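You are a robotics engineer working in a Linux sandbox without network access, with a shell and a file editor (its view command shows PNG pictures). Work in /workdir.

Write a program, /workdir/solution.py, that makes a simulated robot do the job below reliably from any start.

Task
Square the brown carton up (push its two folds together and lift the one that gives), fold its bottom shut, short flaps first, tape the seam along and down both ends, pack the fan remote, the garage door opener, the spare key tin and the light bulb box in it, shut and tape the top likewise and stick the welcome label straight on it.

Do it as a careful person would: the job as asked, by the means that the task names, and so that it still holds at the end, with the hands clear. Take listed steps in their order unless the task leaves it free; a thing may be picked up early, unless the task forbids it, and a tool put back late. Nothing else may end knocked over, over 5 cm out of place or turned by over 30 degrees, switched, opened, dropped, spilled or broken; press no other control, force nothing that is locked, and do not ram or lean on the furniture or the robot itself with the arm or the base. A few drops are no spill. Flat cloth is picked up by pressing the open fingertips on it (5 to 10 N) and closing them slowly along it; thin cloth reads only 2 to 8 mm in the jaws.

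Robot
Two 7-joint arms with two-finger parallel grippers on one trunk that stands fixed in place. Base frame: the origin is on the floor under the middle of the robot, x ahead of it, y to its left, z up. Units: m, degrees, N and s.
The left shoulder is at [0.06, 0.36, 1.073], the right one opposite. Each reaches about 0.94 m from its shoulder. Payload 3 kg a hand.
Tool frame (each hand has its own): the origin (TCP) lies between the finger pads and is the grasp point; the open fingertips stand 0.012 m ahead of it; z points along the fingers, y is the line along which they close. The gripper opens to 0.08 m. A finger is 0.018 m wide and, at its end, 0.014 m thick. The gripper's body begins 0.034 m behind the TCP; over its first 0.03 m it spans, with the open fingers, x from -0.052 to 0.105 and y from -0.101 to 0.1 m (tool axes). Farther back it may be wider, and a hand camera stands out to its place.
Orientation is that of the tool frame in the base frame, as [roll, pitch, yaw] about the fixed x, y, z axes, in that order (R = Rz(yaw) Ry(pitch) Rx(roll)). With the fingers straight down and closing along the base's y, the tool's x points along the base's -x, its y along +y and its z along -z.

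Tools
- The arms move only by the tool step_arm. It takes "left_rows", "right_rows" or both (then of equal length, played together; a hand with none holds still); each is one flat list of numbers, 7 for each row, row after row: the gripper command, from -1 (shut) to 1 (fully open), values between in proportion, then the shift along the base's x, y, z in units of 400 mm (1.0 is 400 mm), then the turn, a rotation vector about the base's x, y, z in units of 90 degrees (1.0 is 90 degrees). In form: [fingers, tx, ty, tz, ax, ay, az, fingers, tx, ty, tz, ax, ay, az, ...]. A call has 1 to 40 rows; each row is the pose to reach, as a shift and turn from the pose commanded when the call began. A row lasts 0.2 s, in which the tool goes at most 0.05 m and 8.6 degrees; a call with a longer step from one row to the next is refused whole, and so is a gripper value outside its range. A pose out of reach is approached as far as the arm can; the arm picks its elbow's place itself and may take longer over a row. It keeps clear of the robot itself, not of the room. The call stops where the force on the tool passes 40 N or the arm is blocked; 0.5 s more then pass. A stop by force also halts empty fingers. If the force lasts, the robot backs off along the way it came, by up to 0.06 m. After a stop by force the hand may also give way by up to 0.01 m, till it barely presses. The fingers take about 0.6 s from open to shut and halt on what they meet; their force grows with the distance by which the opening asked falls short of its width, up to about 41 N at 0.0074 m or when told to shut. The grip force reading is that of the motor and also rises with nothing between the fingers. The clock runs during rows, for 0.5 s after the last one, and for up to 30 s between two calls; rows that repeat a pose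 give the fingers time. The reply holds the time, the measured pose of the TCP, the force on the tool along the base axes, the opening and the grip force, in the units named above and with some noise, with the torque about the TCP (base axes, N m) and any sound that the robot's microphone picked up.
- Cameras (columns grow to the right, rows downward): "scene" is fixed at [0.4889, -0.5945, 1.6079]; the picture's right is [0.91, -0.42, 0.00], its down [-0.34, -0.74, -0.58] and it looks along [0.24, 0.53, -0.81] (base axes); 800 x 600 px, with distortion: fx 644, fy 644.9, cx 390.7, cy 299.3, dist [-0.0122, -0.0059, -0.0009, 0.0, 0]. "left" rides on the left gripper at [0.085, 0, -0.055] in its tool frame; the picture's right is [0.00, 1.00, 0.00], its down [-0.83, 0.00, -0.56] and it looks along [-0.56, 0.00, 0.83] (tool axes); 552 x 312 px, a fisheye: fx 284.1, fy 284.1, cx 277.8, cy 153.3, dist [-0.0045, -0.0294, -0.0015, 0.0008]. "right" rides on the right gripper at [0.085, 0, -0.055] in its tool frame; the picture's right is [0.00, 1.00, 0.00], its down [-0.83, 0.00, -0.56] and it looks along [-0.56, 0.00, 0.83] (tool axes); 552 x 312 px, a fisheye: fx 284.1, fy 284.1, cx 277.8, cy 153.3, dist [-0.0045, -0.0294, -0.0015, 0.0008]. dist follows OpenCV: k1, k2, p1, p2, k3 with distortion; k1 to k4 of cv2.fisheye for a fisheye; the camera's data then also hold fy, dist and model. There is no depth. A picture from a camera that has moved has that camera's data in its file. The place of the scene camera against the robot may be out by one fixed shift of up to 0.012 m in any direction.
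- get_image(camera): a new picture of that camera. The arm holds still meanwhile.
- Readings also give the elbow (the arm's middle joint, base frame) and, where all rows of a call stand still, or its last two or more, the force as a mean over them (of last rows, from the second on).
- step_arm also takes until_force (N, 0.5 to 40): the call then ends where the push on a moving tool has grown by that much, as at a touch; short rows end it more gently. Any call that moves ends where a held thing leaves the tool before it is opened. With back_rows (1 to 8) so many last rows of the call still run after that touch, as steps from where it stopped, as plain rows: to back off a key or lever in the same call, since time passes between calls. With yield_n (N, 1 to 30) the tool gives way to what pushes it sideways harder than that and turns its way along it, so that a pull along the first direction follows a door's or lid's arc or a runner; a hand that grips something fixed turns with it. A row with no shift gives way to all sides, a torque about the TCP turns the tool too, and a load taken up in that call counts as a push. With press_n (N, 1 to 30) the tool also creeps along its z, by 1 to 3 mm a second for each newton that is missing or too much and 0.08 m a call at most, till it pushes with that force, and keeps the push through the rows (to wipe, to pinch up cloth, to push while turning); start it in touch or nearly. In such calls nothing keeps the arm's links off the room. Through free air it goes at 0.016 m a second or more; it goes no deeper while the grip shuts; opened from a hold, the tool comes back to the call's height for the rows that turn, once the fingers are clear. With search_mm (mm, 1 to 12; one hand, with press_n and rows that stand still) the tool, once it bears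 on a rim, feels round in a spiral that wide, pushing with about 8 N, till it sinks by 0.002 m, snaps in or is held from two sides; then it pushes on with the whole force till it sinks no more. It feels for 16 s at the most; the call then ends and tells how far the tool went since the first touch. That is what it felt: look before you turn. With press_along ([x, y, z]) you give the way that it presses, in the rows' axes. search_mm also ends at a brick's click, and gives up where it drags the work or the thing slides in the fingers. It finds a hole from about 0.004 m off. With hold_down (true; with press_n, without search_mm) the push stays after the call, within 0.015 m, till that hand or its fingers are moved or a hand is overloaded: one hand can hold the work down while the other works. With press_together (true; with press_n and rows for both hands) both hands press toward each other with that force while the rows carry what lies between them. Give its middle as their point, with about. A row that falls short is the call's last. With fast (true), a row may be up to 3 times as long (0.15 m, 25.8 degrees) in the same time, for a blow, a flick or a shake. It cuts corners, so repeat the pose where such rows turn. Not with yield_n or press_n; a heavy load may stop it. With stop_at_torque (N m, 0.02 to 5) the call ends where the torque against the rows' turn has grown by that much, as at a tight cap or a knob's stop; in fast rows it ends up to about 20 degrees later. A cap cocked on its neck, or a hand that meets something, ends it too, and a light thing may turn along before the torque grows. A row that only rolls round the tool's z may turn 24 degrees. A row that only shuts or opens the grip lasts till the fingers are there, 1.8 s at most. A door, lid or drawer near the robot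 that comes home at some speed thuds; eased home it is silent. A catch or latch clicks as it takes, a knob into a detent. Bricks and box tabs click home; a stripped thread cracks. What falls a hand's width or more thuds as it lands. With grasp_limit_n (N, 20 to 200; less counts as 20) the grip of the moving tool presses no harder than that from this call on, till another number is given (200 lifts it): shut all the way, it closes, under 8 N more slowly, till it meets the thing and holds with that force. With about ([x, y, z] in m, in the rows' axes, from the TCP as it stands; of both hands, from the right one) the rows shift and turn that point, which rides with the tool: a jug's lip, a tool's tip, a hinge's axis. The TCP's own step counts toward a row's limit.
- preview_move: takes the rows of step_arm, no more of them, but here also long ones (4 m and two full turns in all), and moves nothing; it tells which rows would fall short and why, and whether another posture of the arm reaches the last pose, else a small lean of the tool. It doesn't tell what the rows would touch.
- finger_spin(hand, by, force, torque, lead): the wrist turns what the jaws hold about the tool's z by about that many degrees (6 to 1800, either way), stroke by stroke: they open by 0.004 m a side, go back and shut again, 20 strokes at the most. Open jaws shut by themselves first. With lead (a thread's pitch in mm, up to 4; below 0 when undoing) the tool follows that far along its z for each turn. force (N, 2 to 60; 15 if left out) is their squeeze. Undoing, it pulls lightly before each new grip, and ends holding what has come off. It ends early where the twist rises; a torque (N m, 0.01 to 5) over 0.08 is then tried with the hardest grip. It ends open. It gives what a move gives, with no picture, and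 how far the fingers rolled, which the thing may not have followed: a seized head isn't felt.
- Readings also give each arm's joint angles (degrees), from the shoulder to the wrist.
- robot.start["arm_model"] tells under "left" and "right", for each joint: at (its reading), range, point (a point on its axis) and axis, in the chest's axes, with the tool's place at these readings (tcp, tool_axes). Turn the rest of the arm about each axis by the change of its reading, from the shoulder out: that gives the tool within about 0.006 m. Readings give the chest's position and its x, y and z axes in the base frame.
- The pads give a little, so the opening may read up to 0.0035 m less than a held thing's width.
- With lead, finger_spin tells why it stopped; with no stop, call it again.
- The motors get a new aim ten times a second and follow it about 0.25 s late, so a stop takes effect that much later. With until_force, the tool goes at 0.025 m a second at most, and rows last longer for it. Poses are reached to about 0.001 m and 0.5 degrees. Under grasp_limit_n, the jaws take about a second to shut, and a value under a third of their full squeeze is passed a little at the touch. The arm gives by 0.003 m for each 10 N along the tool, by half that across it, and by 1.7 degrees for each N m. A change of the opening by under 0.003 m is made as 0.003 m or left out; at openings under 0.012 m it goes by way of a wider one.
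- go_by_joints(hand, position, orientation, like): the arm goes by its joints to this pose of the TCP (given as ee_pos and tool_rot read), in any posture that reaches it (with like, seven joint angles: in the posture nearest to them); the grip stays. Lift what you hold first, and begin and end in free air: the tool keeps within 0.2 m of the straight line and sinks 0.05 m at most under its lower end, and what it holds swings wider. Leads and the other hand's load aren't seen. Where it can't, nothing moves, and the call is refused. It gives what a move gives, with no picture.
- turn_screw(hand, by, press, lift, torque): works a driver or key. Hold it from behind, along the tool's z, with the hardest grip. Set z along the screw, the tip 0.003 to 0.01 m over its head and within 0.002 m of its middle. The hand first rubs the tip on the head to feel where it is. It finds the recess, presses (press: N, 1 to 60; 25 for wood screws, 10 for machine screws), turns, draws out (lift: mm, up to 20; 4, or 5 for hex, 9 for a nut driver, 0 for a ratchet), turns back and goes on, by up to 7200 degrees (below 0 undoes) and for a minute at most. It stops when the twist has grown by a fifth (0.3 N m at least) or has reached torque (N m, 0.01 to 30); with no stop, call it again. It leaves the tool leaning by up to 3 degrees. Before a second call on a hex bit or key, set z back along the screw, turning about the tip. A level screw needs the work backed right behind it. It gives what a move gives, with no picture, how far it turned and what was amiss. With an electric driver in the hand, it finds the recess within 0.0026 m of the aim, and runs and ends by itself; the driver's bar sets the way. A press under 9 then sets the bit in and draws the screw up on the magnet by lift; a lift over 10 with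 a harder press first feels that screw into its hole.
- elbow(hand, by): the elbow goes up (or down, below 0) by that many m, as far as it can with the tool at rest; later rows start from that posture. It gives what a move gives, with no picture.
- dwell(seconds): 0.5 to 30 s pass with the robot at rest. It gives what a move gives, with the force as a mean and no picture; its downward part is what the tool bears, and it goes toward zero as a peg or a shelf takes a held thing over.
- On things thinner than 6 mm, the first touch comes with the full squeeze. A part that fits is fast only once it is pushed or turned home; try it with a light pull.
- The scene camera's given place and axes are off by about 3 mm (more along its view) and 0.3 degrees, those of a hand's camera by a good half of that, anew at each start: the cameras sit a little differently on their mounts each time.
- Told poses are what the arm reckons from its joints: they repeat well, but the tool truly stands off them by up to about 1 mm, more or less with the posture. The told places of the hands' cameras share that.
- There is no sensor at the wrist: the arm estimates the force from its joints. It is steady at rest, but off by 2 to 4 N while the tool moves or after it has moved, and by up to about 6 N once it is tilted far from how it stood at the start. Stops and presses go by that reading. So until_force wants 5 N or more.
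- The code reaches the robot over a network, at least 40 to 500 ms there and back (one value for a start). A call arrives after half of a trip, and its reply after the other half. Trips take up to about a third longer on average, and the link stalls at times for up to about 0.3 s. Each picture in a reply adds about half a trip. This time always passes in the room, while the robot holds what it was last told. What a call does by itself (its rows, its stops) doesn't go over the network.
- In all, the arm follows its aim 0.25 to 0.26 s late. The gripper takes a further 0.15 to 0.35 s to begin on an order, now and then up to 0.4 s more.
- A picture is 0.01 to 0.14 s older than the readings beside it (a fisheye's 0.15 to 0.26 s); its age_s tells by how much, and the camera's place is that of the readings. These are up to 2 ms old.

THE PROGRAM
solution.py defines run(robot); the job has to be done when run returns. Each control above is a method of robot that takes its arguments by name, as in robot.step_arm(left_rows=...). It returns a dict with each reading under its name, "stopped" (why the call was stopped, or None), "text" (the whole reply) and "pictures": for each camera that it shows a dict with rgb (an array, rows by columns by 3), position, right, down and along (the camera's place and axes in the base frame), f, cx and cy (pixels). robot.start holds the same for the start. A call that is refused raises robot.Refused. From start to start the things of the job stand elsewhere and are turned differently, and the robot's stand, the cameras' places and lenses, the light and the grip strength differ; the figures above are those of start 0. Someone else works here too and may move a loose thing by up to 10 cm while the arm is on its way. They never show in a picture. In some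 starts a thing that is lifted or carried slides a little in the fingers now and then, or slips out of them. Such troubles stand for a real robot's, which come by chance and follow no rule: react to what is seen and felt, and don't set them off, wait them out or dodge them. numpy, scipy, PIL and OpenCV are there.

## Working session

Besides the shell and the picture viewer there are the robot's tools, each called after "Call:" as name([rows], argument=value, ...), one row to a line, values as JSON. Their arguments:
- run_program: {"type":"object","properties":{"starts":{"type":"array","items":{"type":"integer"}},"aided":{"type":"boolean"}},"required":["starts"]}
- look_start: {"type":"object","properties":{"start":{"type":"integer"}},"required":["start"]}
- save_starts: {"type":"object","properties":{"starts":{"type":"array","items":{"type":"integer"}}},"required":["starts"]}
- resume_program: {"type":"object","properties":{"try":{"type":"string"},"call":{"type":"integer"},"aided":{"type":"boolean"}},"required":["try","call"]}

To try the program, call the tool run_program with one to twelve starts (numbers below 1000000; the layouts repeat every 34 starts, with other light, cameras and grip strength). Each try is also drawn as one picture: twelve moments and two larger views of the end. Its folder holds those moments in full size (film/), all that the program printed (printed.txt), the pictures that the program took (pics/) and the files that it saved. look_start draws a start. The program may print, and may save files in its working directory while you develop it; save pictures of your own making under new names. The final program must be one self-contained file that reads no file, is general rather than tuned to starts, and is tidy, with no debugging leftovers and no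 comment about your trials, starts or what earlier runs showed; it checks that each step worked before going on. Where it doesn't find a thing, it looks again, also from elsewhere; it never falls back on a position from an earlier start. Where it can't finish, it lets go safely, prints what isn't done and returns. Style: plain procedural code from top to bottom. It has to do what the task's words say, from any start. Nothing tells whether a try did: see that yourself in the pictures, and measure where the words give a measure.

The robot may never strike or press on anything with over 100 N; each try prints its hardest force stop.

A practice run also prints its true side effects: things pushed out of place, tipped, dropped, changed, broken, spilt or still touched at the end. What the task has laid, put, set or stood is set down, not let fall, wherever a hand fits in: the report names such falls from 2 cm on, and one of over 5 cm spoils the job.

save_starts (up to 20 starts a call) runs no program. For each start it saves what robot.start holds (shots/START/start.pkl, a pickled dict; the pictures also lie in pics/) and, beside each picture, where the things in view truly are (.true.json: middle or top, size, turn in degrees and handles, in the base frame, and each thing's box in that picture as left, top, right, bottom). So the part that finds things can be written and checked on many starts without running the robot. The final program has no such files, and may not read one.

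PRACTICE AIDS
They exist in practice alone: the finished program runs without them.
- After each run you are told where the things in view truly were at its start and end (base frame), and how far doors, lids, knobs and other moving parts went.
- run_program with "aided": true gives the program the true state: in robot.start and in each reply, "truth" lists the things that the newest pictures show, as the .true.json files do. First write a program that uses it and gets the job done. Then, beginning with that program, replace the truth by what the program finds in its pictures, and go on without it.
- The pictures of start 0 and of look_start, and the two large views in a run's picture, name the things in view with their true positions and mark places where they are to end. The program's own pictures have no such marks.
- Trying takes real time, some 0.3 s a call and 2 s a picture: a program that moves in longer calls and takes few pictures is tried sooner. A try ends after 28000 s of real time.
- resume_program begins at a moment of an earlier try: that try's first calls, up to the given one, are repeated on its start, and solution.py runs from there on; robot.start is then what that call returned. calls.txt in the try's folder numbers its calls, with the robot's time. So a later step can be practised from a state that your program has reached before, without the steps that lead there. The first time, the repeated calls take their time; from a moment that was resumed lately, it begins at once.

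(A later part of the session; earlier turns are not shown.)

```bash
cd /workdir/w; sed -n 1,330p p3_carton.py
```

```text
# ---------------------------------------------------------------- hands

SHOULDER = {"left": vec(0.06, 0.36, 1.073), "right": vec(0.06, -0.36, 1.073)}
SIDE = {"left": 1, "right": -1}
UPRIGHT_POSTURE = (25, 5, 5, 120, 0, 60)
POINTING_POSTURE = (60, 35, 10, 110, -112, 85, -45)


def wrist_for(hand, p, camera):
    """The last joint's angle with the fingers down at p and the camera toward the given direction."""
    return wrap(SIDE[hand] * (yaw_of(camera) - 180 - yaw_of(p - SHOULDER[hand])) + 45) - 45


def upright(hand, p, R):
    """The usual posture for a roughly downward hand."""
    return *UPRIGHT_POSTURE, wrist_for(hand, p, R[:, 0])


def stretch(hand, p, R):
    """How far a pose takes the wrist from the shoulder."""
    return np.linalg.norm(p - R[:, 2] * 0.23 - SHOULDER[hand])


def way_to(hand, p, R, height):
    """Waypoints for a roughly downward hand to a pose, over the given height, the wrist turning its free way."""
    p0, R0 = S.aim[hand]
    high = max(height, min(p0[2], p[2]))
    a, b = at_height(p0, max(high, p0[2])), at_height(p, max(high, p[2]))
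    twist = SIDE[hand] * (wrist_for(hand, b, R[:, 0]) - wrist_for(hand, a, R0[:, 0]))
    twist += yaw_of(b - SHOULDER[hand]) - yaw_of(a - SHOULDER[hand])
    middle = [((a + b) / 2, rot(UP, twist / 2) @ R0)] if abs(twist) > 120 and R0[2, 2] < -0.7 else []
    return [(a, R0), *middle, (b, R), (p, R)]


def reach(hand, p, R, height=1.05, opening=None):
    """Bring a roughly downward hand to a pose through free air."""
    way = way_to(hand, p, R, height)
    way[1] += (opening,)
    if not go(hand, *way, may_stop=True):
        shift(hand, UP * max(0.0, height - pose(hand)[0][2]))
        swing(hand, at_height(p, max(height, p[2])), R, upright(hand, p, R))
        go(hand, (p, R, opening))


def ease(hand, *waypoints):
    """Go where nothing should be in the way, slowly enough to stop if something is."""
    go(hand, *waypoints, until_force=14)


def grip(hand, name, breadth):
    """Shut the fingers on a thing of this breadth and lift it a little."""
    jaws(hand, 0); rb('grip', hand)
    need(abs(width(hand) - breadth) < 0.005, f"the {name} isn't in the fingers")
    S.taken[hand] = name, *S.aim[hand]
    shift(hand, UP * 0.025, step=0.01)


def set_down(hand, p, opening):
    """Lower what the hand holds to where the hand has the place p, or till it stands, and let go of it."""
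    go(hand, (p,), until_force=9, may_stop=True)
    need(pose(hand)[0][2] < p[2] + 0.015, f"the {S.taken[hand][0]} can't be set down")
    del S.taken[hand]
    jaws(hand, opening); rb('set', hand)


def press(hand, newtons, along, *waypoints, hold=8, **options):
    return go(hand, *(waypoints or [(None,)]), press_n=newtons, press_along=along.tolist(), hold=hold, **options)


def watch_pose(hand, centre):
    """Where a hand waits, with its camera on the carton."""
    eye = at_height(centre, 1.22) + vec(-0.19, 0.31 * SIDE[hand], 0)
    return viewpoint(eye, at_height(centre, 0.93), -UP)


def stand_back(centre, hands=HANDS):
    """Raise the hands to where they watch the carton, each in its upright posture."""
    ways = {}
    for hand in hands:
        p, R = watch_pose(hand, centre)
        ways[hand] = [*way_to(hand, p, R, 1.08)[:-1], (p, R, 0.08)]
    move(**ways, may_stop=True)
    for hand in hands:
        p, R = watch_pose(hand, centre)
        like = upright(hand, p, R)
        if np.abs(vec(*S.reading[hand + "_joint angles"]) - like).max() > 75 or np.linalg.norm(pose(hand)[0] - p) > 0.02:
            swing(hand, p, R, like)


def make_way_for(hand):
    """Draw the other hand back."""
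    other = HANDS[hand == "left"]
    p = vec(0.42, 0.3 if other == "left" else -0.56, 1.12)
    if SIDE[other] * (p - S.aim[other][0])[1] > 0.1:
        reach(other, p, DOWN, opening=0.08)


def let_go():
    """Raise the hands, and put what one of them still holds back where it was taken."""
    held, S.taken = S.taken, {}
    for hand in reversed(HANDS):
        if hand not in held:
            jaws(hand, min(0.08, width(hand) + 0.02), may_stop=True)
        go(hand, (at_height(S.aim[hand][0], max(1.14, S.aim[hand][0][2])),), step=0.02, may_stop=True)
    for hand, (_, p, R) in held.items():
        swing(hand, at_height(p, 1.05), R, upright(hand, p, R))
        go(hand, (p + UP * 0.06, R), may_stop=True)
        go(hand, (p, R), until_force=9, may_stop=True)
        jaws(hand, min(0.08, width(hand) + 0.02), may_stop=True)
        shift(hand, UP * 0.2, may_stop=True)


def tried(step, *arguments):
    """Do a step and tell whether it went through; if it didn't, let go."""
    try:
        step(*arguments)
        return True
    except Failed as trouble:
        print(f"Letting go, as {trouble}."); where(trouble)
        let_go()
        return False


def attempt(step, *arguments):
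    """Do a step, and begin it afresh once or twice if it fails."""
    if not (tried(step, *arguments) or tried(step, *arguments)):
        step(*arguments)


# ---------------------------------------------------------------- looking

LOOKOUTS = [("left", vec(0.65, 0.08, TABLE)), ("right", vec(0.66, -0.42, TABLE)), ("left", vec(0.76, 0.17, TABLE)),
            ("left", vec(0.72, -0.12, TABLE)), ("right", vec(0.6, -0.2, TABLE)), ("right", vec(0.66, -0.72, TABLE))]
# The hand, and its camera's height over the things, bearing from them and level distance.
CALIBRATION_VIEWS = [("left", 0.42, 160, 0.17), ("left", 0.28, 90, 0.17), ("left", 0.36, 270, 0.22),
                     ("right", 0.28, 270, 0.17), ("right", 0.42, 200, 0.26), ("right", 0.32, 190, 0.1)]


def look(hand):
    return develop(remounted(picture(hand), S.mounts[hand]))


def look_from(hand, eye, target, up, height=1.0):
    """A picture of a place from eye, or from as near to there as the hand reaches."""
    while stretch(hand, *viewpoint(eye, target, up)) > 0.77:
        eye = eye + unit(SHOULDER[hand] - eye) * 0.02
    reach(hand, *viewpoint(eye, target, up), height=height, opening=0.08)
    return look(hand)


def look_down(hand, target, height):
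    """A picture of a place from that high above it, from the side of the hand's shoulder."""
    back = at_height(SHOULDER[hand] - target, 0)
    make_way_for(hand)
    return look_from(hand, target + unit(back) * max(0.4 * height, np.linalg.norm(back) - 0.58) + UP * height, target, back)


def search(*names):
    """Look over the table from one place after another till the things are found."""
    missing = set(names)
    for hand, target in LOOKOUTS:
        view = look_down(hand, target, 0.44)
        for name in sorted(missing):
            place = locate(view, name, target, 0.26)
            if place:
                S.places[name] = place
                missing.remove(name)
        if not missing:
            return
    raise Failed(f"the {' and the '.join(sorted(missing))} can't be found")


def calibrate():
    """Find how each hand's camera really sits, from how the small things appear from several sides."""
    names = [LABEL, *SIZES]
    marks = np.array([at_height(S.places[name][0], LOOKS[name].height) for name in names])
    target, sightings = vec(min(marks[:, 0].mean(), 0.68), marks[:, 1].mean(), 0.76), []
    for hand, height, yaw, back in CALIBRATION_VIEWS:
        make_way_for(hand)
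        view = look_from(hand, target + heading(yaw) * back + UP * height, target, heading(yaw))
        for k, name in enumerate(names):
            place = locate(view, name, marks[k], 0.02)
            if place:
                sightings.append((HANDS.index(hand), view, k, project(view, at_height(place[0], marks[k, 2]))))

    def misses(unknowns):
        mounts, points = unknowns[:12].reshape(2, 6), marks + unknowns[12:].reshape(-1, 2) @ (X, Y) / 1000
        pixels = [project(remounted(view, mounts[h]), points[k]) - seen for h, view, k, seen in sightings]
        return np.concatenate([*pixels, *mounts / np.repeat((5, 0.45), 3), unknowns[12:] / 50])

    unknowns = least_squares(misses, np.zeros(12 + 2 * len(names)), loss="soft_l1", f_scale=0.7).x
    unknowns = least_squares(misses, unknowns, loss="cauchy").x
    S.mounts = dict(zip(HANDS, unknowns[:12].reshape(2, 6)))
    dbg('MOUNTS', *unknowns[:12].reshape(2, 6).round(2), len(sightings), np.percentile(abs(misses(unknowns)[:2 * len(sightings)]), [50, 90, 100]).round(2))
    for name, by in zip(names, unknowns[12:].reshape(-1, 2)):
        S.places[name] = S.places[name][0] + vec(*by, 0) / 1000, S.places[name][1]; dbg('    ', name, err(name, *S.places[name]))


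def see(name, height=0.27):
    """Look at a thing from close by, following it if it isn't where it was, and give its middle and direction."""
    for _ in range(4):
        last = S.places[name][0]
        hand = "right" if name in (FLAT, GUN) or last[1] < -0.17 else "left"
        place = locate(look_down(hand, at_height(last, LOOKS[name].height), height), name, last, 0.14)
        if not place:
            search(name)
            continue
        S.places[name] = place
        if np.linalg.norm(place[0] - last) < 0.05:
            return place
    raise Failed(f"the {name} can't be made out")


def see_carton(*shapes):
    """Find the opened carton with both hands' cameras, and tell which of the shapes it has."""
    for aside in (0 * X, X * 0.05, Y * 0.08, -Y * 0.08):
        stand_back(S.box[0] + aside)
        S.views = [look(hand) for hand in HANDS]
        found = locate_carton(S.views, shapes, *S.box)
        if found:
            number, *S.box, S.skew = found; boxerr()
            return number
    raise Failed("the carton isn't to be seen as it should be")


def see_face(rim):
    """Find the standing carton, and tell at which stage of being shut its upper face is."""
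    return list(STAGES)[see_carton(*(box_shape(rim, stage) for stage in STAGES))]


def box_is_at(spot, yaw):
    return np.linalg.norm(S.box[0] - spot) < 0.015 and abs(wrap(yaw - yaw_of(S.box[1]))) < 5


# ---------------------------------------------------------------- tape gun

GUN_HEIGHT = 0.769
GUN_GRIP = (-0.04, -0.0175)     # on the handle, along and across the gun from its middle
ROLLER = vec(-0.1825, -0.0335, 0)   # in the tool frame
ROLLER_RADIUS = 0.012
GUN_SPOTS = [vec(x, y, 0) for y in (-0.8, -0.77) for x in (0.66, 0.7, 0.63)]
GRIP_LEAN = rot(Y, -16)         # lets the handle's end bear on the hand, so that the heavy nose can't sag


def gun_grip(centre, nose):
    return at_height(centre, GUN_HEIGHT) + nose * GUN_GRIP[0] + left_of(nose) * GUN_GRIP[1], frame(-UP, -nose) @ GRIP_LEAN


def take_gun():
    """Grip the tape gun by its handle from above and lift it."""
    p, R = gun_grip(*S.places[GUN])
    reach("right", p + UP * 0.06, R, height=0.9, opening=0.06)
    ease("right", (p,))
    grip("right", GUN, 0.022); gg('taken', ('right',))
    S.gun_home = S.gun_home or S.places[GUN]


def put_gun(centre, nose):
    p, R = gun_grip(centre, nose)
    go("right", *way_to("right", p + UP * 0.04, R, 0.86), step=0.03); gg('put', ('right',))
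    S.places[GUN] = centre, nose
    set_down("right", p, 0.06)
    shift("right", UP * 0.1)


def bring_gun(centre, nose):
    """See to it that the tape gun lies at a place."""
    for _ in range(7):
        here, along = see(GUN, 0.3)
        if np.linalg.norm(here - centre) < 0.02 and along @ nose > cos(10):
            return
        if tried(take_gun):
            tried(put_gun, centre, nose)
    raise Failed("the tape gun won't lie where it is put")


def parking_place():
    """A free place for the tape gun, out of the way to the right."""
    view = look_down("right", at_height(GUN_SPOTS[0], TABLE), 0.4)
    footprint = grid(np.arange(-0.17, 0.17, 0.005), np.arange(-0.08, 0.08, 0.005), [TABLE + 0.01])
    return max(GUN_SPOTS, key=lambda spot: min(0.96, share([view], "grey red tape card", spot + footprint))), X


# ---------------------------------------------------------------- squaring

FLAT_SPOT = vec(0.60, -0.38, 0)
FOLD_SPOT = vec(0.60, -0.32, 0)
TAPE_SPOT = vec(0.612, -0.24, 0)
PACK_SPOT = vec(0.60, -0.40, 0)
SEAM_YAW = 9                    # for taping and packing: keeps the right arm within its reach at both ends


def slide_carton(p, R, centre, spot, turn):
    """Press both open fingertips on the carton from a pose just above it, slide its centre to a spot and turn it."""
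    reach("right", p, R, height=p[2] + 0.12, opening=0.08)
    press("right", 10, -UP, hold=22)
    offset = S.aim["right"][0] - centre
    press("right", 10, -UP, *((spot + rot(UP, t) @ offset, rot(UP, 1.25 * t) @ R) for t in np.linspace(0, turn, 4)),
          hold=1, step=0.01, turn=4)
    shift("right", UP * 0.08, step=0.015)


def fetch_flat():
    """See to it that the flat carton lies at its spot, its folds to the left and right."""
    for _ in range(9):
        centre, along = see(FLAT, 0.42)
        turn = wrap(-90 - yaw_of(along))
        if np.linalg.norm(centre - FLAT_SPOT) < 0.02 and abs(turn) < 5:
            return
        if tried(slide_carton, at_height(centre + along * 0.03, 0.775), frame(-UP, -left_of(along)), centre, FLAT_SPOT, turn):
            S.places[FLAT] = FLAT_SPOT, -Y
    raise Failed("the flat carton won't slide into place")


def square_up(level):
    """Push the folds together, lift the right one and take the walls well past square, as they spring back.

    The fold gives most easily when it is pushed at the height of its crease; level is the offset from there.
    """
    centre, along = S.places[FLAT]
    fold, hinge = centre - along * 0.19, centre + along * 0.03
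    stop = at_height(fold - along * 0.011, TABLE + TIP + 0.003)

    def corner(angle):
        return at_height(hinge, 0.7435) + 0.16 * (along * cos(angle) + UP * sin(angle))

    def finger_at(tip, side, tilt):
        """The right hand, wide open, with its outer (1) or inner (-1) fingertip at a point."""
        R = frame(lean(-along, tilt), -left_of(along))
        return tip - side * 0.039 * (along * cos(tilt) - UP * sin(tilt)) - R[:, 2] * TIP, R, 0.078
```

```bash
cd /workdir/w; sed -n 330,650p p3_carton.py
```

```text
        return tip - side * 0.039 * (along * cos(tilt) - UP * sin(tilt)) - R[:, 2] * TIP, R, 0.078

    def lifter(angle, gap):
        return finger_at(corner(angle) + along * gap + UP * np.interp(angle, [40, 80], [level - 0.0005, -0.003]),
                         1, np.interp(angle, [40, 80], [10, 6]))

    def presser(angle, tilt=-8, clear=0.0):
        return finger_at(corner(angle) - along * np.interp(angle, [100, 135], [0.086, 0.078]) + UP * (clear + 0.001), -1, tilt)

    def backstop(angle):
        return (stop - along * max(0.0, 0.043 - 0.055 * cos(angle) / sin(angle)),)

    def push():
        return (idle - force("left")) @ along

    reach("left", stop - along * 0.012 + UP * 0.06, frame(-UP, -along), height=0.95, opening=0.04)
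    p, R, opening = lifter(2, 0.012)
    reach("right", p + UP * 0.06, R, height=0.9, opening=opening)
    move([(stop - along * 0.012 + UP * 0.004,)], [(p + UP * 0.004,)], step=0.015)
    move([(stop,)], [lifter(2, 0.004)], step=0.004, hold=1)
    gap, idle = 0.004, force("left")
    for angle, newtons in ((2, 9), (4.5, 23)):
        while push() < newtons and gap > -0.036:
            gap -= 0.004
            go("right", lifter(angle, gap + 0.004), lifter(angle, gap), step=0.003, touch=True)
        rb(f'push {gap:.3f}')
    gave = push() > 15 and go("right", *(lifter(a, np.interp(a, [6, 22], [gap, -0.010])) for a in range(6, 39, 2)),
                              step=0.008, touch=True, may_stop=True) and push() < 15
    rb(f'gave {gave}')
    if not gave:
        go("right", lifter(2, 0.0), lifter(2, 0.02), step=0.008, may_stop=True)
        move([(stop - along * 0.012,), (stop - along * 0.012 + UP * 0.1,)], [(None,), (p + UP * 0.1,)], may_stop=True)
    need(gave, "the carton's fold doesn't give")
    angles = range(40, 101, 4)
    move([backstop(a) for a in angles], [lifter(a, -0.010) for a in angles], step=0.008, touch=HANDS); rb(100)
    go("right", presser(100, 6), presser(100), step=0.004, turn=4, touch=True)
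    aside = backstop(100)[0] - along * 0.015
    go("left", (aside + UP * 0.01,), (aside + UP * 0.12 - along * 0.02,), (at_height(fold - along * 0.24, 1.04),))
    go("right", *(presser(a) for a in range(103, 120, 3)), step=0.008, touch=True)
    go("right", *(presser(a) for a in range(121, 134, 3)), step=0.008, touch=True); rb(133)
    wait(8)
    go("right", *(presser(a, clear=0.006 + (133 - a) * 0.0007) for a in range(128, 90, -6)), step=0.012)
    shift("right", UP * 0.08)
    S.box = hinge - along * 0.11, along


def open_carton():
    for level in (0, 0.001, -0.001, 0.002, 0):
        fetch_flat()
        if tried(square_up, level):
            return
    raise Failed("the carton won't open")


# ---------------------------------------------------------------- turning the carton over

def roll(middle, half, across, angle, to):
    """Clamp the carton between both hands at a middle, roll it a quarter turn away about that line and set it down."""
    def hands(point, turn, out):
        poses = []
        for hand in HANDS:
            R = rot(across, turn) @ frame(-SIDE[hand] * across, UP) @ rot(Y, -15)
            poses.append((point + SIDE[hand] * across * (half + out + 0.0015) - R[:, 2] * TIP, R, 0.04))
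        return poses

    def both(*stations, **options):
        move(*zip(*(hands(*station) for station in stations)), **options)

    both((middle + UP * 0.06, angle, 0.13), (middle, angle, 0.1)); qq()
    both((middle, angle, 0.012), step=0.02)
    both((middle, angle, -0.005), step=0.006, hold=1, touch=HANDS)
    both((at_height(middle, 0.955), angle, -0.005), (at_height(to, 0.955), angle + 90, -0.005),
         (to + UP * 0.008, angle + 90, -0.005), step=0.02, turn=6, touch=HANDS)
    both((to, angle + 90, -0.005), step=0.004, hold=1, touch=HANDS); rb('rolled'); qq()
    both((to, angle + 90, 0.012), (to + UP * 0.08, min(angle + 90, 20), 0.05), step=0.015)


def stand_tube_up():
    see_carton(tube_shape)
    need(abs(S.skew) < 20, "the carton's walls have sprung back")
    centre, along = S.box
    away = left_of(along)
    roll(at_height(centre - away * 0.015, 0.864), HALF_LENGTH, -along, -35, at_height(FOLD_SPOT + away * 0.04, 0.886))
    S.box = FOLD_SPOT, along


def tip_on_end():
    see_carton(box_shape(BOTTOM_RIM, "shut"))
    centre, along = S.box
    roll(at_height(centre - along * 0.04, 0.894), HALF_WIDTH, left_of(along), -80, at_height(PACK_SPOT + along * 0.062, 0.894))
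    S.box = PACK_SPOT, along


def tip_upright():
    see_carton(upended_shape)
    centre, along = S.box
    roll(at_height(centre + along * 0.007, 0.894), HALF_WIDTH, left_of(along), -90, at_height(PACK_SPOT + along * 0.04, 0.825))
    S.box = PACK_SPOT, along


# ---------------------------------------------------------------- flaps

def fold_short_flaps(rim):
    """With the seam across, push both short flaps in and bend each far down, so that it springs back to level."""
    centre, along = S.box
    toward_robot = -left_of(along)

    def finger(hand, fold, up=0.0, back=0.0):
        inward = along * SIDE[hand]
        dip = np.interp(fold, [0, 60, 115, 170], [55, 50, 45, 82])
        rise = inward * sin(dip) + UP * cos(dip)
        R = frame(inward * cos(dip) - UP * sin(dip), toward_robot * cos(27) - rise * sin(27))
        flap, outside = inward * sin(fold) + UP * cos(fold), UP * sin(fold) - inward * cos(fold)
        thickness = 0.002 + 0.009 * abs(R[:, 0] @ outside) + 0.014 * abs(R[:, 1] @ outside)
        tip = (at_height(centre - inward * (0.112 + back), rim - 0.004 + up) - toward_robot * 0.01
               + flap * np.interp(fold, [0, 90, 115], [0.06, 0.04, 0.035]) + outside * thickness)
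        return tip - R[:, 2] * TIP, R, 0.0

    def both(*stations, **options):
        return move(*([finger(hand, *station) for station in stations] for hand in HANDS), **options)

    both((0, 0.06, 0.12), (0, 0, 0.1))
    both((0, 0, 0.015), step=0.02)
    both(*((fold,) for fold in range(5, 116, 10)), step=0.01, touch=HANDS)
    for hand in HANDS:
        go(hand, *(finger(hand, fold) for fold in np.linspace(115, 162, 8)), step=0.005, turn=5, touch=True)
        wait(6); rb('short', hand)
        go(hand, *(finger(hand, fold) for fold in np.linspace(162, 115, 6)), step=0.01, touch=True)
    both((100,), (85,), (85, 0.13), step=0.02)


def pinch_card(hand):
    jaws(hand, 0); rb('pinch', hand)
    need(0.0008 < width(hand) < 0.008, "the flap isn't between the fingers")


def turn_box(rim, spot, yaw):
    """Pinch a standing long flap from above and slide the carton to a spot, its seam along yaw."""
    centre, along = S.box

    def pinch(share, up=0.0):
        seam = rot(UP, share * wrap(yaw - yaw_of(along))) @ along
        return at_height(centre + (spot - centre) * share - left_of(seam) * 0.0815, rim + 0.066 + up), frame(-UP, -seam)

    reach("right", *pinch(0, 0.06), height=rim + 0.16, opening=0.05)
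    ease("right", pinch(0))
    pinch_card("right")
    go("right", *map(pinch, np.linspace(0, 1, 15)[1:]), turn=6)
    jaws("right", 0.04)
    shift("right", UP * 0.09)
    S.box = spot, heading(wrap(yaw + 45, 180) - 45)


def slide_box(rim, spot, yaw):
    """Slide the carton, its long flaps down, to a spot, its seam along yaw."""
    centre, along = S.box
    slide_carton(at_height(centre, rim + 0.06), frame(-UP, -along), centre, spot, wrap(yaw - yaw_of(along)))
    S.box = spot, heading(yaw)


def crease_long_flaps(rim, sides):
    """With the seam ahead, pinch each long flap from its near end and bend it over until it stays half shut."""
    centre, along = S.box
    across, ahead = left_of(along), frame(along, UP)

    def pinch(side, fold, out=0.0):
        bent = rot(along, side * fold)
        return at_height(centre + side * across * 0.0815 - along * (0.097 + out), rim) + bent @ UP * 0.07, bent @ ahead

    swing("left", at_height(centre - along * 0.15 + across * 0.3, 1.12), ahead, POINTING_POSTURE)
    go("left", (at_height(centre - along * 0.15 + across * 0.22, rim + 0.08),))
    for side in sides:
        go("left", (*pinch(side, 0, 0.05), 0.04), pinch(side, 0), step=0.025)
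        pinch_card("left")
        go("left", *(pinch(side, fold) for fold in np.linspace(0, 72, 11)[1:]), hold=1, touch=True)
        wait(6)
        go("left", *(pinch(side, fold) for fold in (64, 56, 48, 42)))
        jaws("left", 0.02)
        go("left", pinch(side, 42, 0.05))
    go("left", (at_height(centre - along * 0.15, rim + 0.16),), (at_height(centre - along * 0.15 + across * 0.3, 1.15), ahead))
    swing("left", *watch_pose("left", centre), (*UPRIGHT_POSTURE, 0))


# ---------------------------------------------------------------- taping

TAPE_END = 0.048                # how far down the walls the tape goes: the two strips must not meet


def hold_flaps_shut(top):
    """Press both long flaps down with a finger each, and twist them against each other till the carton is square."""
    centre, along = S.box
    twist = np.clip(7 * S.skew, -20, 20)

    def fingers(turn, z):
        ahead = rot(UP, turn) @ along
        R = frame(lean(ahead, 35), ahead)
        return at_height(centre - along * 0.055, z) - R[:, 2] * TIP, R

    reach("left", *fingers(-twist / 2, top + 0.1), height=top + 0.15, opening=0.08)
    go("left", fingers(-twist / 2, top + 0.014), step=0.015, touch=True)
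    jaws("left", 0.028, touch=True)
    go("left", fingers(-twist / 2, top + 0.002), step=0.005, touch=True)
    press("left", 20, -UP)
    z = S.aim["left"][0][2] - TIP * cos(35)
    press("left", 20, -UP, fingers(twist / 2, z), turn=2, hold_down=True); rb('shut', 'left')
    need(abs(pose("left")[0][2] - top - 0.014) < 0.006, "the long flaps don't lie shut")


def hold_box_down(hand, top, ahead):
    """Press on the shut carton beside its long edge, so that it can't slide."""
    centre, along = S.box
    outward = SIDE[hand] * left_of(along)
    R = frame(lean(-outward, 35), outward)
    p = at_height(centre + along * ahead + outward * 0.064, top + 0.012) - R[:, 2] * TIP
    go(hand, (p + outward * 0.12 + UP * 0.1, R, 0.04), (p + outward * 0.02 + UP * 0.03,), (p,))
    press(hand, 25, -UP, hold_down=True); rb('held', hand); qq()
    need(abs(pose(hand)[0][2] - top - 0.014) < 0.008, "the carton isn't under the hand")


def tape_seam(top):
    """Roll the tape up the far end, along the seam and down the near end, and cut it."""
    centre, along = S.box
    across, roller = left_of(along), ROLLER.copy()

    def gun(place, tilt):
        R = frame(across, UP) @ rot(UP, -tilt)
        return place - R @ roller, R @ GRIP_LEAN

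    def feel(face, outward):
        """Press the roller on a face and tell how far out it stands from where it was thought to be."""
        press("right", 8, -outward, hold=16, touch=True)
        p, R = pose("right")
        off = (p + R @ GRIP_LEAN.T @ roller - face) @ outward - ROLLER_RADIUS; rb('feel %.4f' % off)
        need(abs(off) < 0.012, "the tape gun's roller doesn't meet the carton")
        return off

    def round_edge(edge, radius, bearings, tilts):
        return [gun(edge + radius * (UP * cos(b) + along * sin(b)), t) for b, t in zip(bearings, tilts)]

    def run_along(*waypoints, step=0.005, **options):
        go("right", *waypoints, step=step, turn=4, touch=True, **options); rb('run', 'right')

    far = at_height(centre + along * HALF_LENGTH, top)
    start = far + along * (ROLLER_RADIUS + 0.008) - UP * TAPE_END
    poised = gun(at_height(start - across * 0.24 - along * 0.13, 0.88), 0)
    go("right", (at_height(S.aim["right"][0], 0.95),), (poised[0] - across * 0.06,), poised); qq(); gg('poised', ('right',))
    go("right", gun(far - across * 0.16 - along * 0.08 + UP * 0.03, 0), gun(at_height(start, top + 0.025), 0)); qq()
    go("right", gun(start, 0), step=0.012); qq()
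    far = far + along * feel(far, along)
    run_along(gun(far + along * 0.005 - UP * TAPE_END, 0), gun(far + along * 0.005 - UP * 0.005, 0))
    run_along(gun(far + along * 0.005 + UP * 0.021, 0), gun(far - along * 0.02 + UP * 0.021, 0))
    roller[0] -= feel(far, UP)
    run_along(gun(far - along * 0.055 + UP * 0.0095, 0), step=0.008)
    need(width("right") < 0.0235, "the tape gun's roller is caught")
    shift("left", UP * 0.07)
    shift("left", across * 0.15)
    hold_box_down("left", top, -0.03)
    near = far - along * 2 * HALF_LENGTH
    run_along(gun(near + along * 0.008 + UP * 0.009, 20), step=0.008); qq()
    run_along(*round_edge(near - UP * 0.007, 0.017, range(-10, -91, -20), range(28, 73, 11)),
              gun(near - along * 0.017 - UP * 0.014, 72), hold=1); qq()
    near = near - along * feel(near, -along)
    end = near - along * 0.0075 - UP * TAPE_END
    run_along(gun(at_height(end, top - 0.014), 72), gun(end, 72), step=0.004, hold=2); qq()
    S.heard = ""
    for tilt, deeper, up in ((56, 2, 0), (48, 4, 0), (43, 5, 0), (38, 5, 0), (38, 3, 12), (38, 0, 40)):
        if "snap" not in S.heard:
            run_along(gun(end + (along * deeper + UP * up) / 1000, tilt), hold=1)
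    need("snap" in S.heard, "the tape isn't cut")
    shift("right", -along * 0.03, step=0.005)
    shift("left", UP * 0.06)
    go("right", gun(end - along * 0.035 - across * 0.15 + UP * 0.05, 30), poised, (poised[0] - across * 0.06, DOWN)); qq()


def tape(rim, gun_place):
    hold_flaps_shut(rim + 0.002)
    take_gun()
    tape_seam(rim + 0.002)
    put_gun(*gun_place)


def is_taped(rim):
    """Whether the tape lies along the seam and down both ends."""
    centre, along = S.box

    def covered(view, line):
        """How much of a line is browner than the card to its sides."""
        colour = read(view, view["colour"], line[:, None] + left_of(along) * vec(-0.045, -0.01, 0.01, 0.045)[:, None])
        brown = np.log(colour[..., 0] / colour[..., 2])
        return (brown[:, 1:3].max(1) > brown[:, ::3].mean(1) + 0.1).mean()

    shares = [max(covered(view, at_height(centre, rim) + along * np.linspace(-0.1, 0.1, 21)[:, None]) for view in S.views)]
    for hand, end in zip(HANDS, (-along, along)):
        wall = at_height(centre + end * HALF_LENGTH, rim - 0.025)
        view = look_from(hand, wall + end * 0.07 + left_of(along) * SIDE[hand] * 0.15 + UP * 0.11, wall, -UP, 1.12); qq(hand)
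        shares.append(covered(view, wall + UP * np.linspace(-0.015, 0.015, 11)[:, None]))
        shift(hand, UP * 0.1)
    dbg('TAPE', np.round(shares, 2))
    return min(shares) > 0.7


def shut_face(rim, gun_place):
    """Look at the face that is up and do what it calls for next, till it is shut and taped."""
    for _ in range(9):
        stage = see_face(rim); dbg('stage', stage)
        spot = (FOLD_SPOT, -90) if stage == "open" else (TAPE_SPOT, SEAM_YAW)
        if stage == "shut" and is_taped(rim):
            return
        if not box_is_at(*spot):
            tried(slide_box if STAGES[stage][1] else turn_box, rim, *spot)
        elif stage == "open":
            tried(fold_short_flaps, rim)
        elif stage in ("short flaps in", "half creased"):
            tried(crease_long_flaps, rim, (-1,) if stage == "half creased" else (1, -1))
        else:
            see(GUN, 0.3)
            tried(tape, rim, gun_place)
    raise Failed("the carton's flaps can't be shut and taped")
```

```bash
cd /workdir/w; cat p4_pack.py p5_label.py p6_run.py
```

```text
# ---------------------------------------------------------------- packing

RELAY_SPOTS = [vec(x, y, 0) for y in (-0.19, -0.175, -0.16, -0.145) for x in (0.6, 0.57, 0.64, 0.68)]
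CARTON_FLOOR = 0.745
HAND_OFFSET = 0.016             # of the TCP from the carton's middle, when the hand is inside it

# In the order of packing: place across the carton, height above its floor, side of the hand's camera.
# They make a narrow pile in the middle, which leaves room for the short flaps to be bent in.
PILE = {TIN: (-0.041, 0.0, 1), OPENER: (0.046, 0.0, -1), REMOTE: (-0.016, 0.024, 1), BULB: (-0.016, 0.044, 1)}
COLOURS = {TIN: "red", OPENER: "black", REMOTE: "grey", BULB: "yellow"}


def block(low, high, spacing=0.007):
    """Points that fill a block."""
    axes = [np.linspace(a, b, 1 + math.ceil((b - a) / spacing)) for a, b in zip(low, high)]
    return np.stack(np.meshgrid(*axes), -1).reshape(-1, 3)


def hand_points(opening):
    """Points on the fingers, the gripper's body and its camera, in the tool frame."""
    finger = np.vstack([block((-0.009, 0, -0.008), (0.009, 0.014, TIP)), block((-0.01, 0, -0.034), (0.01, 0.027, -0.012))])
    finger += Y * opening / 2
    return np.vstack([finger, finger * (1, -1, 1), block((-0.032, -0.101, -0.09), (0.032, 0.101, -0.034), 0.014),
                      block((-0.052, -0.045, -0.09), (0.11, 0.045, -0.034), 0.014)])


def obstacles(besides):
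    """What stands on the table, each as its middle, direction and size: feeder, label, leaflet, carton, items."""
    label, away = S.places[LABEL]
    things = [(label + away * 0.025, away, vec(0.118, 0.12, 0.075)), (label, away, vec(0.114, 0.076, 0.076)),
              (vec(S.far_side + 0.2, -0.25, 0), X, vec(0.2, 0.6, 0.4)), (*S.box, vec(0.235, 0.175, 0.19))]
    return things + [(*S.places[name], SIZES[name]) for name in PILE if name in S.places and name != besides]


def clearance(points, things):
    least = 1.0
    for centre, along, size in things:
        d = points - at_height(centre, TABLE)
        outside = np.column_stack([abs(d @ along) - size[0] / 2, abs(d @ left_of(along)) - size[1] / 2, d[:, 2] - size[2]])
        least = min(least, (np.linalg.norm(np.maximum(outside, 0), axis=1) + np.minimum(outside.max(1), 0)).min())
    return least


def item_points(name, centre, along):
    half = SIZES[name] / 2
    return at_height(centre, TABLE + half[2]) + block(-half, half, 0.012) @ np.array([along, left_of(along), UP])


def hand_for(p, R):
    """The hand that reaches a pose, the left by choice, or None."""
    for hand in HANDS if p[1] < 0.03 else HANDS[:1]:
        if -190 < wrist_for(hand, p, R[:, 0]) < 100 and 0.36 < stretch(hand, p, R) < 0.775:
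            return hand


def best_grip(name, centre, along):
    """The grip across an item's width that has most room around it: that room, and the pose."""
    size, things = SIZES[name], obstacles(name)
    hand, options = hand_points(size[1] + 0.022), [(-1.0, -1.0, None, None)]
    for tilt, slide, camera in itertools.product((0, 15, -15, 30), (0, -0.15, 0.15, -0.27, 0.27), (along, -along)):
        R = frame(lean(camera, tilt), camera)
        p = at_height(centre + along * slide * size[0], TABLE + size[2] / 2 + 0.007)
        awkward = abs(tilt) * 1e-4 + abs(slide) * 0.01
        if hand_for(p, R) and options[-1][0] < 0.012 - awkward:
            room = clearance(p + hand @ R.T, things)
            options.append(max(options[-1], (min(room, 0.012) - awkward, room, p, R), key=lambda option: option[0]))
    _, room, p, R = options[-1]
    return min(room, clearance(item_points(name, centre, along), things[:2]) + 0.002), p, R


def best_slide(name):
    """Where to press on a hemmed-in item with shut fingertips, and by how much to slide it to get a grip on it."""
    (centre, along), size, things = S.places[name], SIZES[name], obstacles(name)
    hand, body = hand_points(0), item_points(name, centre, along)
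    presses = []
    for yaw, tilt, slide in itertools.product(range(0, 360, 15), (0, -20, 20, 35, 48), (0, -0.2, 0.2)):
        R = frame(lean(heading(yaw), tilt), heading(yaw))
        p = at_height(centre + along * slide * size[0], TABLE + size[2] + 0.009 * sin(abs(tilt))) - R[:, 2] * TIP
        if hand_for(p, R):
            presses.append((min(clearance(p + hand @ R.T, things), 0.015) - abs(tilt) * 1e-4 - abs(slide) * 0.01, p, R))
    presses = sorted(presses, key=lambda option: -option[0])[:6]
    options, tight, shares = [], min(0.008, clearance(body, things) - 0.001), np.linspace(0, 1, 6)[1:]
    for distance, yaw in itertools.product((0.03, 0.055, 0.085, 0.12), range(0, 360, 20)):
        by = heading(yaw) * distance
        x, y, _ = centre + by
        if x > min(centre[0], 0.55) and y < S.left_side and clearance(np.vstack([body + by * k for k in shares]), things) > tight:
            room = best_grip(name, centre + by, along)[0]
            if room == -1:
                room = -0.1 * x
            for score, p, R in presses:
                if hand_for(p + by, R):
                    free = min(score, clearance(np.vstack([p + by * k + hand @ R.T for k in shares[::2]]), things))
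                    options.append((3 * free + min(room, 0.016) - distance * 0.03, free, room, p, R, by))
    need(options, f"the {name} is hemmed in")
    return max(options, key=lambda option: option[0])[1:]


def slide_item(name):
    _, _, p, R, by = best_slide(name)
    hand = min(hand_for(p, R), hand_for(p + by, R), key=lambda hand: hand != hand_for(p, R))
    make_way_for(hand)
    reach(hand, p + UP * 0.008, R, height=0.93, opening=0)
    press(hand, 8, -UP, hold=12)
    press(hand, 8, -UP, (S.aim[hand][0] + by,), hold=1, step=0.006)
    shift(hand, UP * 0.12)
    S.places[name] = S.places[name][0] + by, S.places[name][1]


def grip_item(hand, name, p, R):
    """Take an item across its width and lift it a little."""
    make_way_for(hand)
    reach(hand, p + UP * 0.05, R, height=0.93, opening=SIZES[name][1] + 0.022)
    ease(hand, (p,))
    grip(hand, name, SIZES[name][1])


def relay(name):
    """Bring an item to a free spot beside the carton, where the right hand can take it as it needs to."""
    (centre, along), size = S.places[name], SIZES[name]
    room, p, R = best_grip(name, centre, along)
    if room < 0.007 and (centre - S.box[0])[1] < 0.2 and S.box[0][1] > PACK_SPOT[1] - 0.05:
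        see_carton(box_shape(TOP_RIM, "open"))
        turn_box(TOP_RIM, PACK_SPOT - Y * 0.11, SEAM_YAW)
        return see_carton(box_shape(TOP_RIM, "open"))
    if room < 0.007:
        return slide_item(name)
    hand = hand_for(p, R)
    grip_item(hand, name, p, R)
    hand_at = hand_points(size[1] + 0.022) @ DOWN.T + UP * (TABLE + 0.017)
    taken_up = np.vstack([hand_at - X * 0.03, hand_at + X * 0.03, item_points(name, 0 * X, X)])
    spot = max(RELAY_SPOTS, key=lambda spot: min(0.012, clearance(spot + taken_up, obstacles(name))))
    turns = [rot(UP, yaw - yaw_of(along)) for yaw in (0, 180)]
    turn = min(turns, key=lambda Q: -(Q @ R)[0, 2] + 0.01 * (Q @ R)[0, 0])
    p, R = spot + turn @ (p - centre), turn @ R
    S.places[name] = spot, X
    go(hand, *way_to(hand, p + UP * 0.03, R, 0.89))
    set_down(hand, p, size[1] + 0.022)
    shift(hand, UP * 0.1)


def packing_grip(name):
    """The right hand's pose on an item for taking it into the carton, or None where that can't be had."""
    (centre, along), size, (place, _, side) = S.places[name], SIZES[name], PILE[name]
    camera = along * np.sign(-along[0])
    p = at_height(centre - camera * (HAND_OFFSET + place * side), TABLE + min(size[2] + 0.002, 0.03))
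    R = frame(lean(camera, 10), camera)
    if p[1] < -0.13 and 0.52 < p[0] < 0.75 and -camera[0] > cos(30) and clearance(p + hand_points(size[1] + 0.022) @ R.T, obstacles(name)) > 0:
        return p, R


def put_in_carton(name):
    (_, level, side), (middle, seam), (p, R) = PILE[name], S.box, packing_grip(name)
    grip_item("right", name, p, R)
    camera = left_of(seam) * side
    R = frame(lean(camera, 10), camera)
    p = at_height(middle - camera * HAND_OFFSET, max(0.781, CARTON_FLOOR + level + p[2] - TABLE + 0.001))
    go("right", *way_to("right", at_height(p + camera * 0.021, 0.985), R, 0.985))
    ease("right", (at_height(p + camera * 0.018, 0.935),), (at_height(p, 0.92),), (p + UP * 0.012,)); rb('low', 'right')
    set_down("right", p, SIZES[name][1] + 0.016)
    go("right", (p + UP * 0.02,), (at_height(p, 0.93),), (at_height(p, 1.0),), step=0.015)


def fetch_and_put(name):
    for _ in range(7):
        see(name)
        if packing_grip(name):
            return put_in_carton(name)
        relay(name)
    raise Failed(f"the {name} can't be brought to hand")


def seen_inside(name):
    """See to it that the open carton stands at its spot, and tell how much of its floor shows an item's colour."""
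    for _ in range(4):
        see_carton(box_shape(TOP_RIM, "open"))
        if box_is_at(PACK_SPOT, SEAM_YAW):
            middle, seam = S.box
            view = look_from("right", at_height(middle - X * 0.03, 1.12), at_height(middle, 0.76), -X, 1.05)
            floor = grid(np.arange(-0.1, 0.1, 0.003), np.arange(-0.075, 0.075, 0.003), [0.77])
            return share([view], COLOURS[name], placed(*middle[:2], yaw_of(seam), floor)[0])
        tried(turn_box, TOP_RIM, PACK_SPOT, SEAM_YAW)
    raise Failed("the carton won't slide into place")


def pack(name):
    """Bring an item to hand and lay it in the carton."""
    before = seen_inside(name)
    for _ in range(5):
        tried(fetch_and_put, name)
        after = seen_inside(name); dbg('INSIDE %.3f %.3f' % (before, after)); tt(name)
        if after > before + 0.025:
            del S.places[name]
            return
    raise Failed(f"the {name} isn't in the carton")
# ---------------------------------------------------------------- label

LABEL_PLACE = 0.04              # of its middle from the seam


def holds_label():
    jaws("left", 0); rb('label?', 'left')
    return width("left") > 0.00015


def take_label():
    """Pinch the end of the label that juts out of the feeder and peel it off."""
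    centre, away = see(LABEL, 0.23)
    edge = at_height(centre - away * LABEL_LENGTH / 2, LABEL_HEIGHT)
    R = frame(lean(away, 55), left_of(away))

    def at(inward, up):
        return edge + away * inward + UP * up, R

    reach("left", *at(-0.06, 0.08), height=1.0, opening=0.03); qq()
    go("left", at(-0.03, 0.01), at(0.008, 0), at(0.0134, 0.017), step=0.008); rb('in', 'left'); qq()
    need(holds_label(), "the label isn't in the fingers")
    go("left", at(0.009, 0.029), at(0, 0.048), at(-0.03, 0.078), at(-0.05, 0.13), step=0.006)


def stick_label(top):
    """Lay the label on the left flap, far end first, and rub it down."""
    centre, along = S.box
    across = left_of(along)
    end = at_height(centre + across * LABEL_PLACE + along * LABEL_LENGTH / 2, top)

    def laying(slopes, up=0.0):
        """The label with its far end on the carton, its thirds rising at these slopes."""
        p = end + UP * up + sum(n * (UP * sin(a) - along * cos(a)) for n, a in zip((0.038, 0.038, 0.03), slopes))
        return p, frame(lean(along, 90 - slopes[2]), across)

    def lay():
        p, R = laying((55, 47, 32), 0.04)
        go("left", (at_height(S.aim["left"][0], p[2] + 0.02),), (p + UP * 0.02, R), (p, R)); qq()
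        go("left", laying((55, 47, 32), -0.002), step=0.006, hold=1)
        go("left", laying((30, 35, 40)), laying((10, 25, 50)), laying((0, 0, 60), 0.003), step=0.006)
        press("left", 8, -UP); rb('laid')
        go("left", (S.aim["left"][0] + along * 0.005 + UP * 0.005, None, 0.012), hold=3)
        shift("left", -S.aim["left"][1][:, 2] * 0.1, step=0.006)
        return not holds_label()

    hold_box_down("right", top, 0.06)
    need(lay() or lay() or lay(), "the label clings to the finger")
    R = frame(lean(along, 20), across)
    for inward in (0.019, 0.057, 0.095):
        p = end - along * inward - R[:, 2] * TIP
        go("left", (p + UP * 0.04, R), step=0.02)
        ease("left", (p + UP * 0.007,))
        press("left", 10, -UP); rb('rub', 'left')
        shift("left", UP * 0.04)
    shift("right", UP * 0.08)


def label_carton():
    for _ in range(6):
        see_face(TOP_RIM)
        centre, along = S.box
        place = locate(look_down("left", at_height(centre, TOP_RIM), 0.27), LABEL, centre, 0.1, TOP_RIM + 0.003 - LABEL_HEIGHT)
        if place:
            dbg('LABEL', (place[0] - centre) @ along, (place[0] - centre) @ left_of(along), yaw_of(place[1]) - yaw_of(along)); tt(LABEL)
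            return need(abs(place[1] @ along) > cos(8), "the label isn't straight")
        if not box_is_at(TAPE_SPOT, SEAM_YAW):
            tried(slide_box, TOP_RIM, TAPE_SPOT, SEAM_YAW)
        elif tried(take_label):
            tried(stick_label, TOP_RIM + 0.002)
    raise Failed("the label isn't on the carton")
# ---------------------------------------------------------------- the job

def survey():
    S.places, S.gun_home = {}, None
    S.mounts = {hand: np.zeros(6) for hand in HANDS}
    search(*LOOKS)
    calibrate()
    spread = np.array([S.places[name][0] for name in (LABEL, *PILE)])
    S.far_side, S.left_side = max(0.74, spread[:, 0].max()), spread[:, 1].max() + 0.03
    S.parking = parking_place()


def shut_bottom():
    attempt(stand_tube_up)
    shut_face(BOTTOM_RIM, S.parking)
    attempt(tip_on_end)
    attempt(tip_upright)


def shut_top():
    """The carton is first turned the other way round, which brings its front flap to the left for the label."""
    tried(turn_box, TOP_RIM, FOLD_SPOT, 90)
    shut_face(TOP_RIM, S.gun_home)


STEPS = [("finding the things", survey),
         ("putting the tape gun aside", lambda: bring_gun(*S.parking)),
         ("squaring the carton up", open_carton),
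         ("shutting and taping the bottom", shut_bottom),
         *((f"packing the {name}", lambda name=name: pack(name)) for name in PILE),
         ("shutting and taping the top", shut_top),
         ("sticking the label on", label_carton),
         ("putting the tape gun back", lambda: bring_gun(*S.gun_home))]


def run(robot):
    begin(robot)
    for number, (name, step) in enumerate(STEPS):
        try:
            stage(number, name); step()
        except (Failed, robot.Refused) as trouble:
            where(trouble); let_go()
            print(f"Stopped: {trouble}. Not done: {', '.join(name for name, _ in STEPS[number:])}.")
            return
    print("The carton is packed, taped and labelled.")
```

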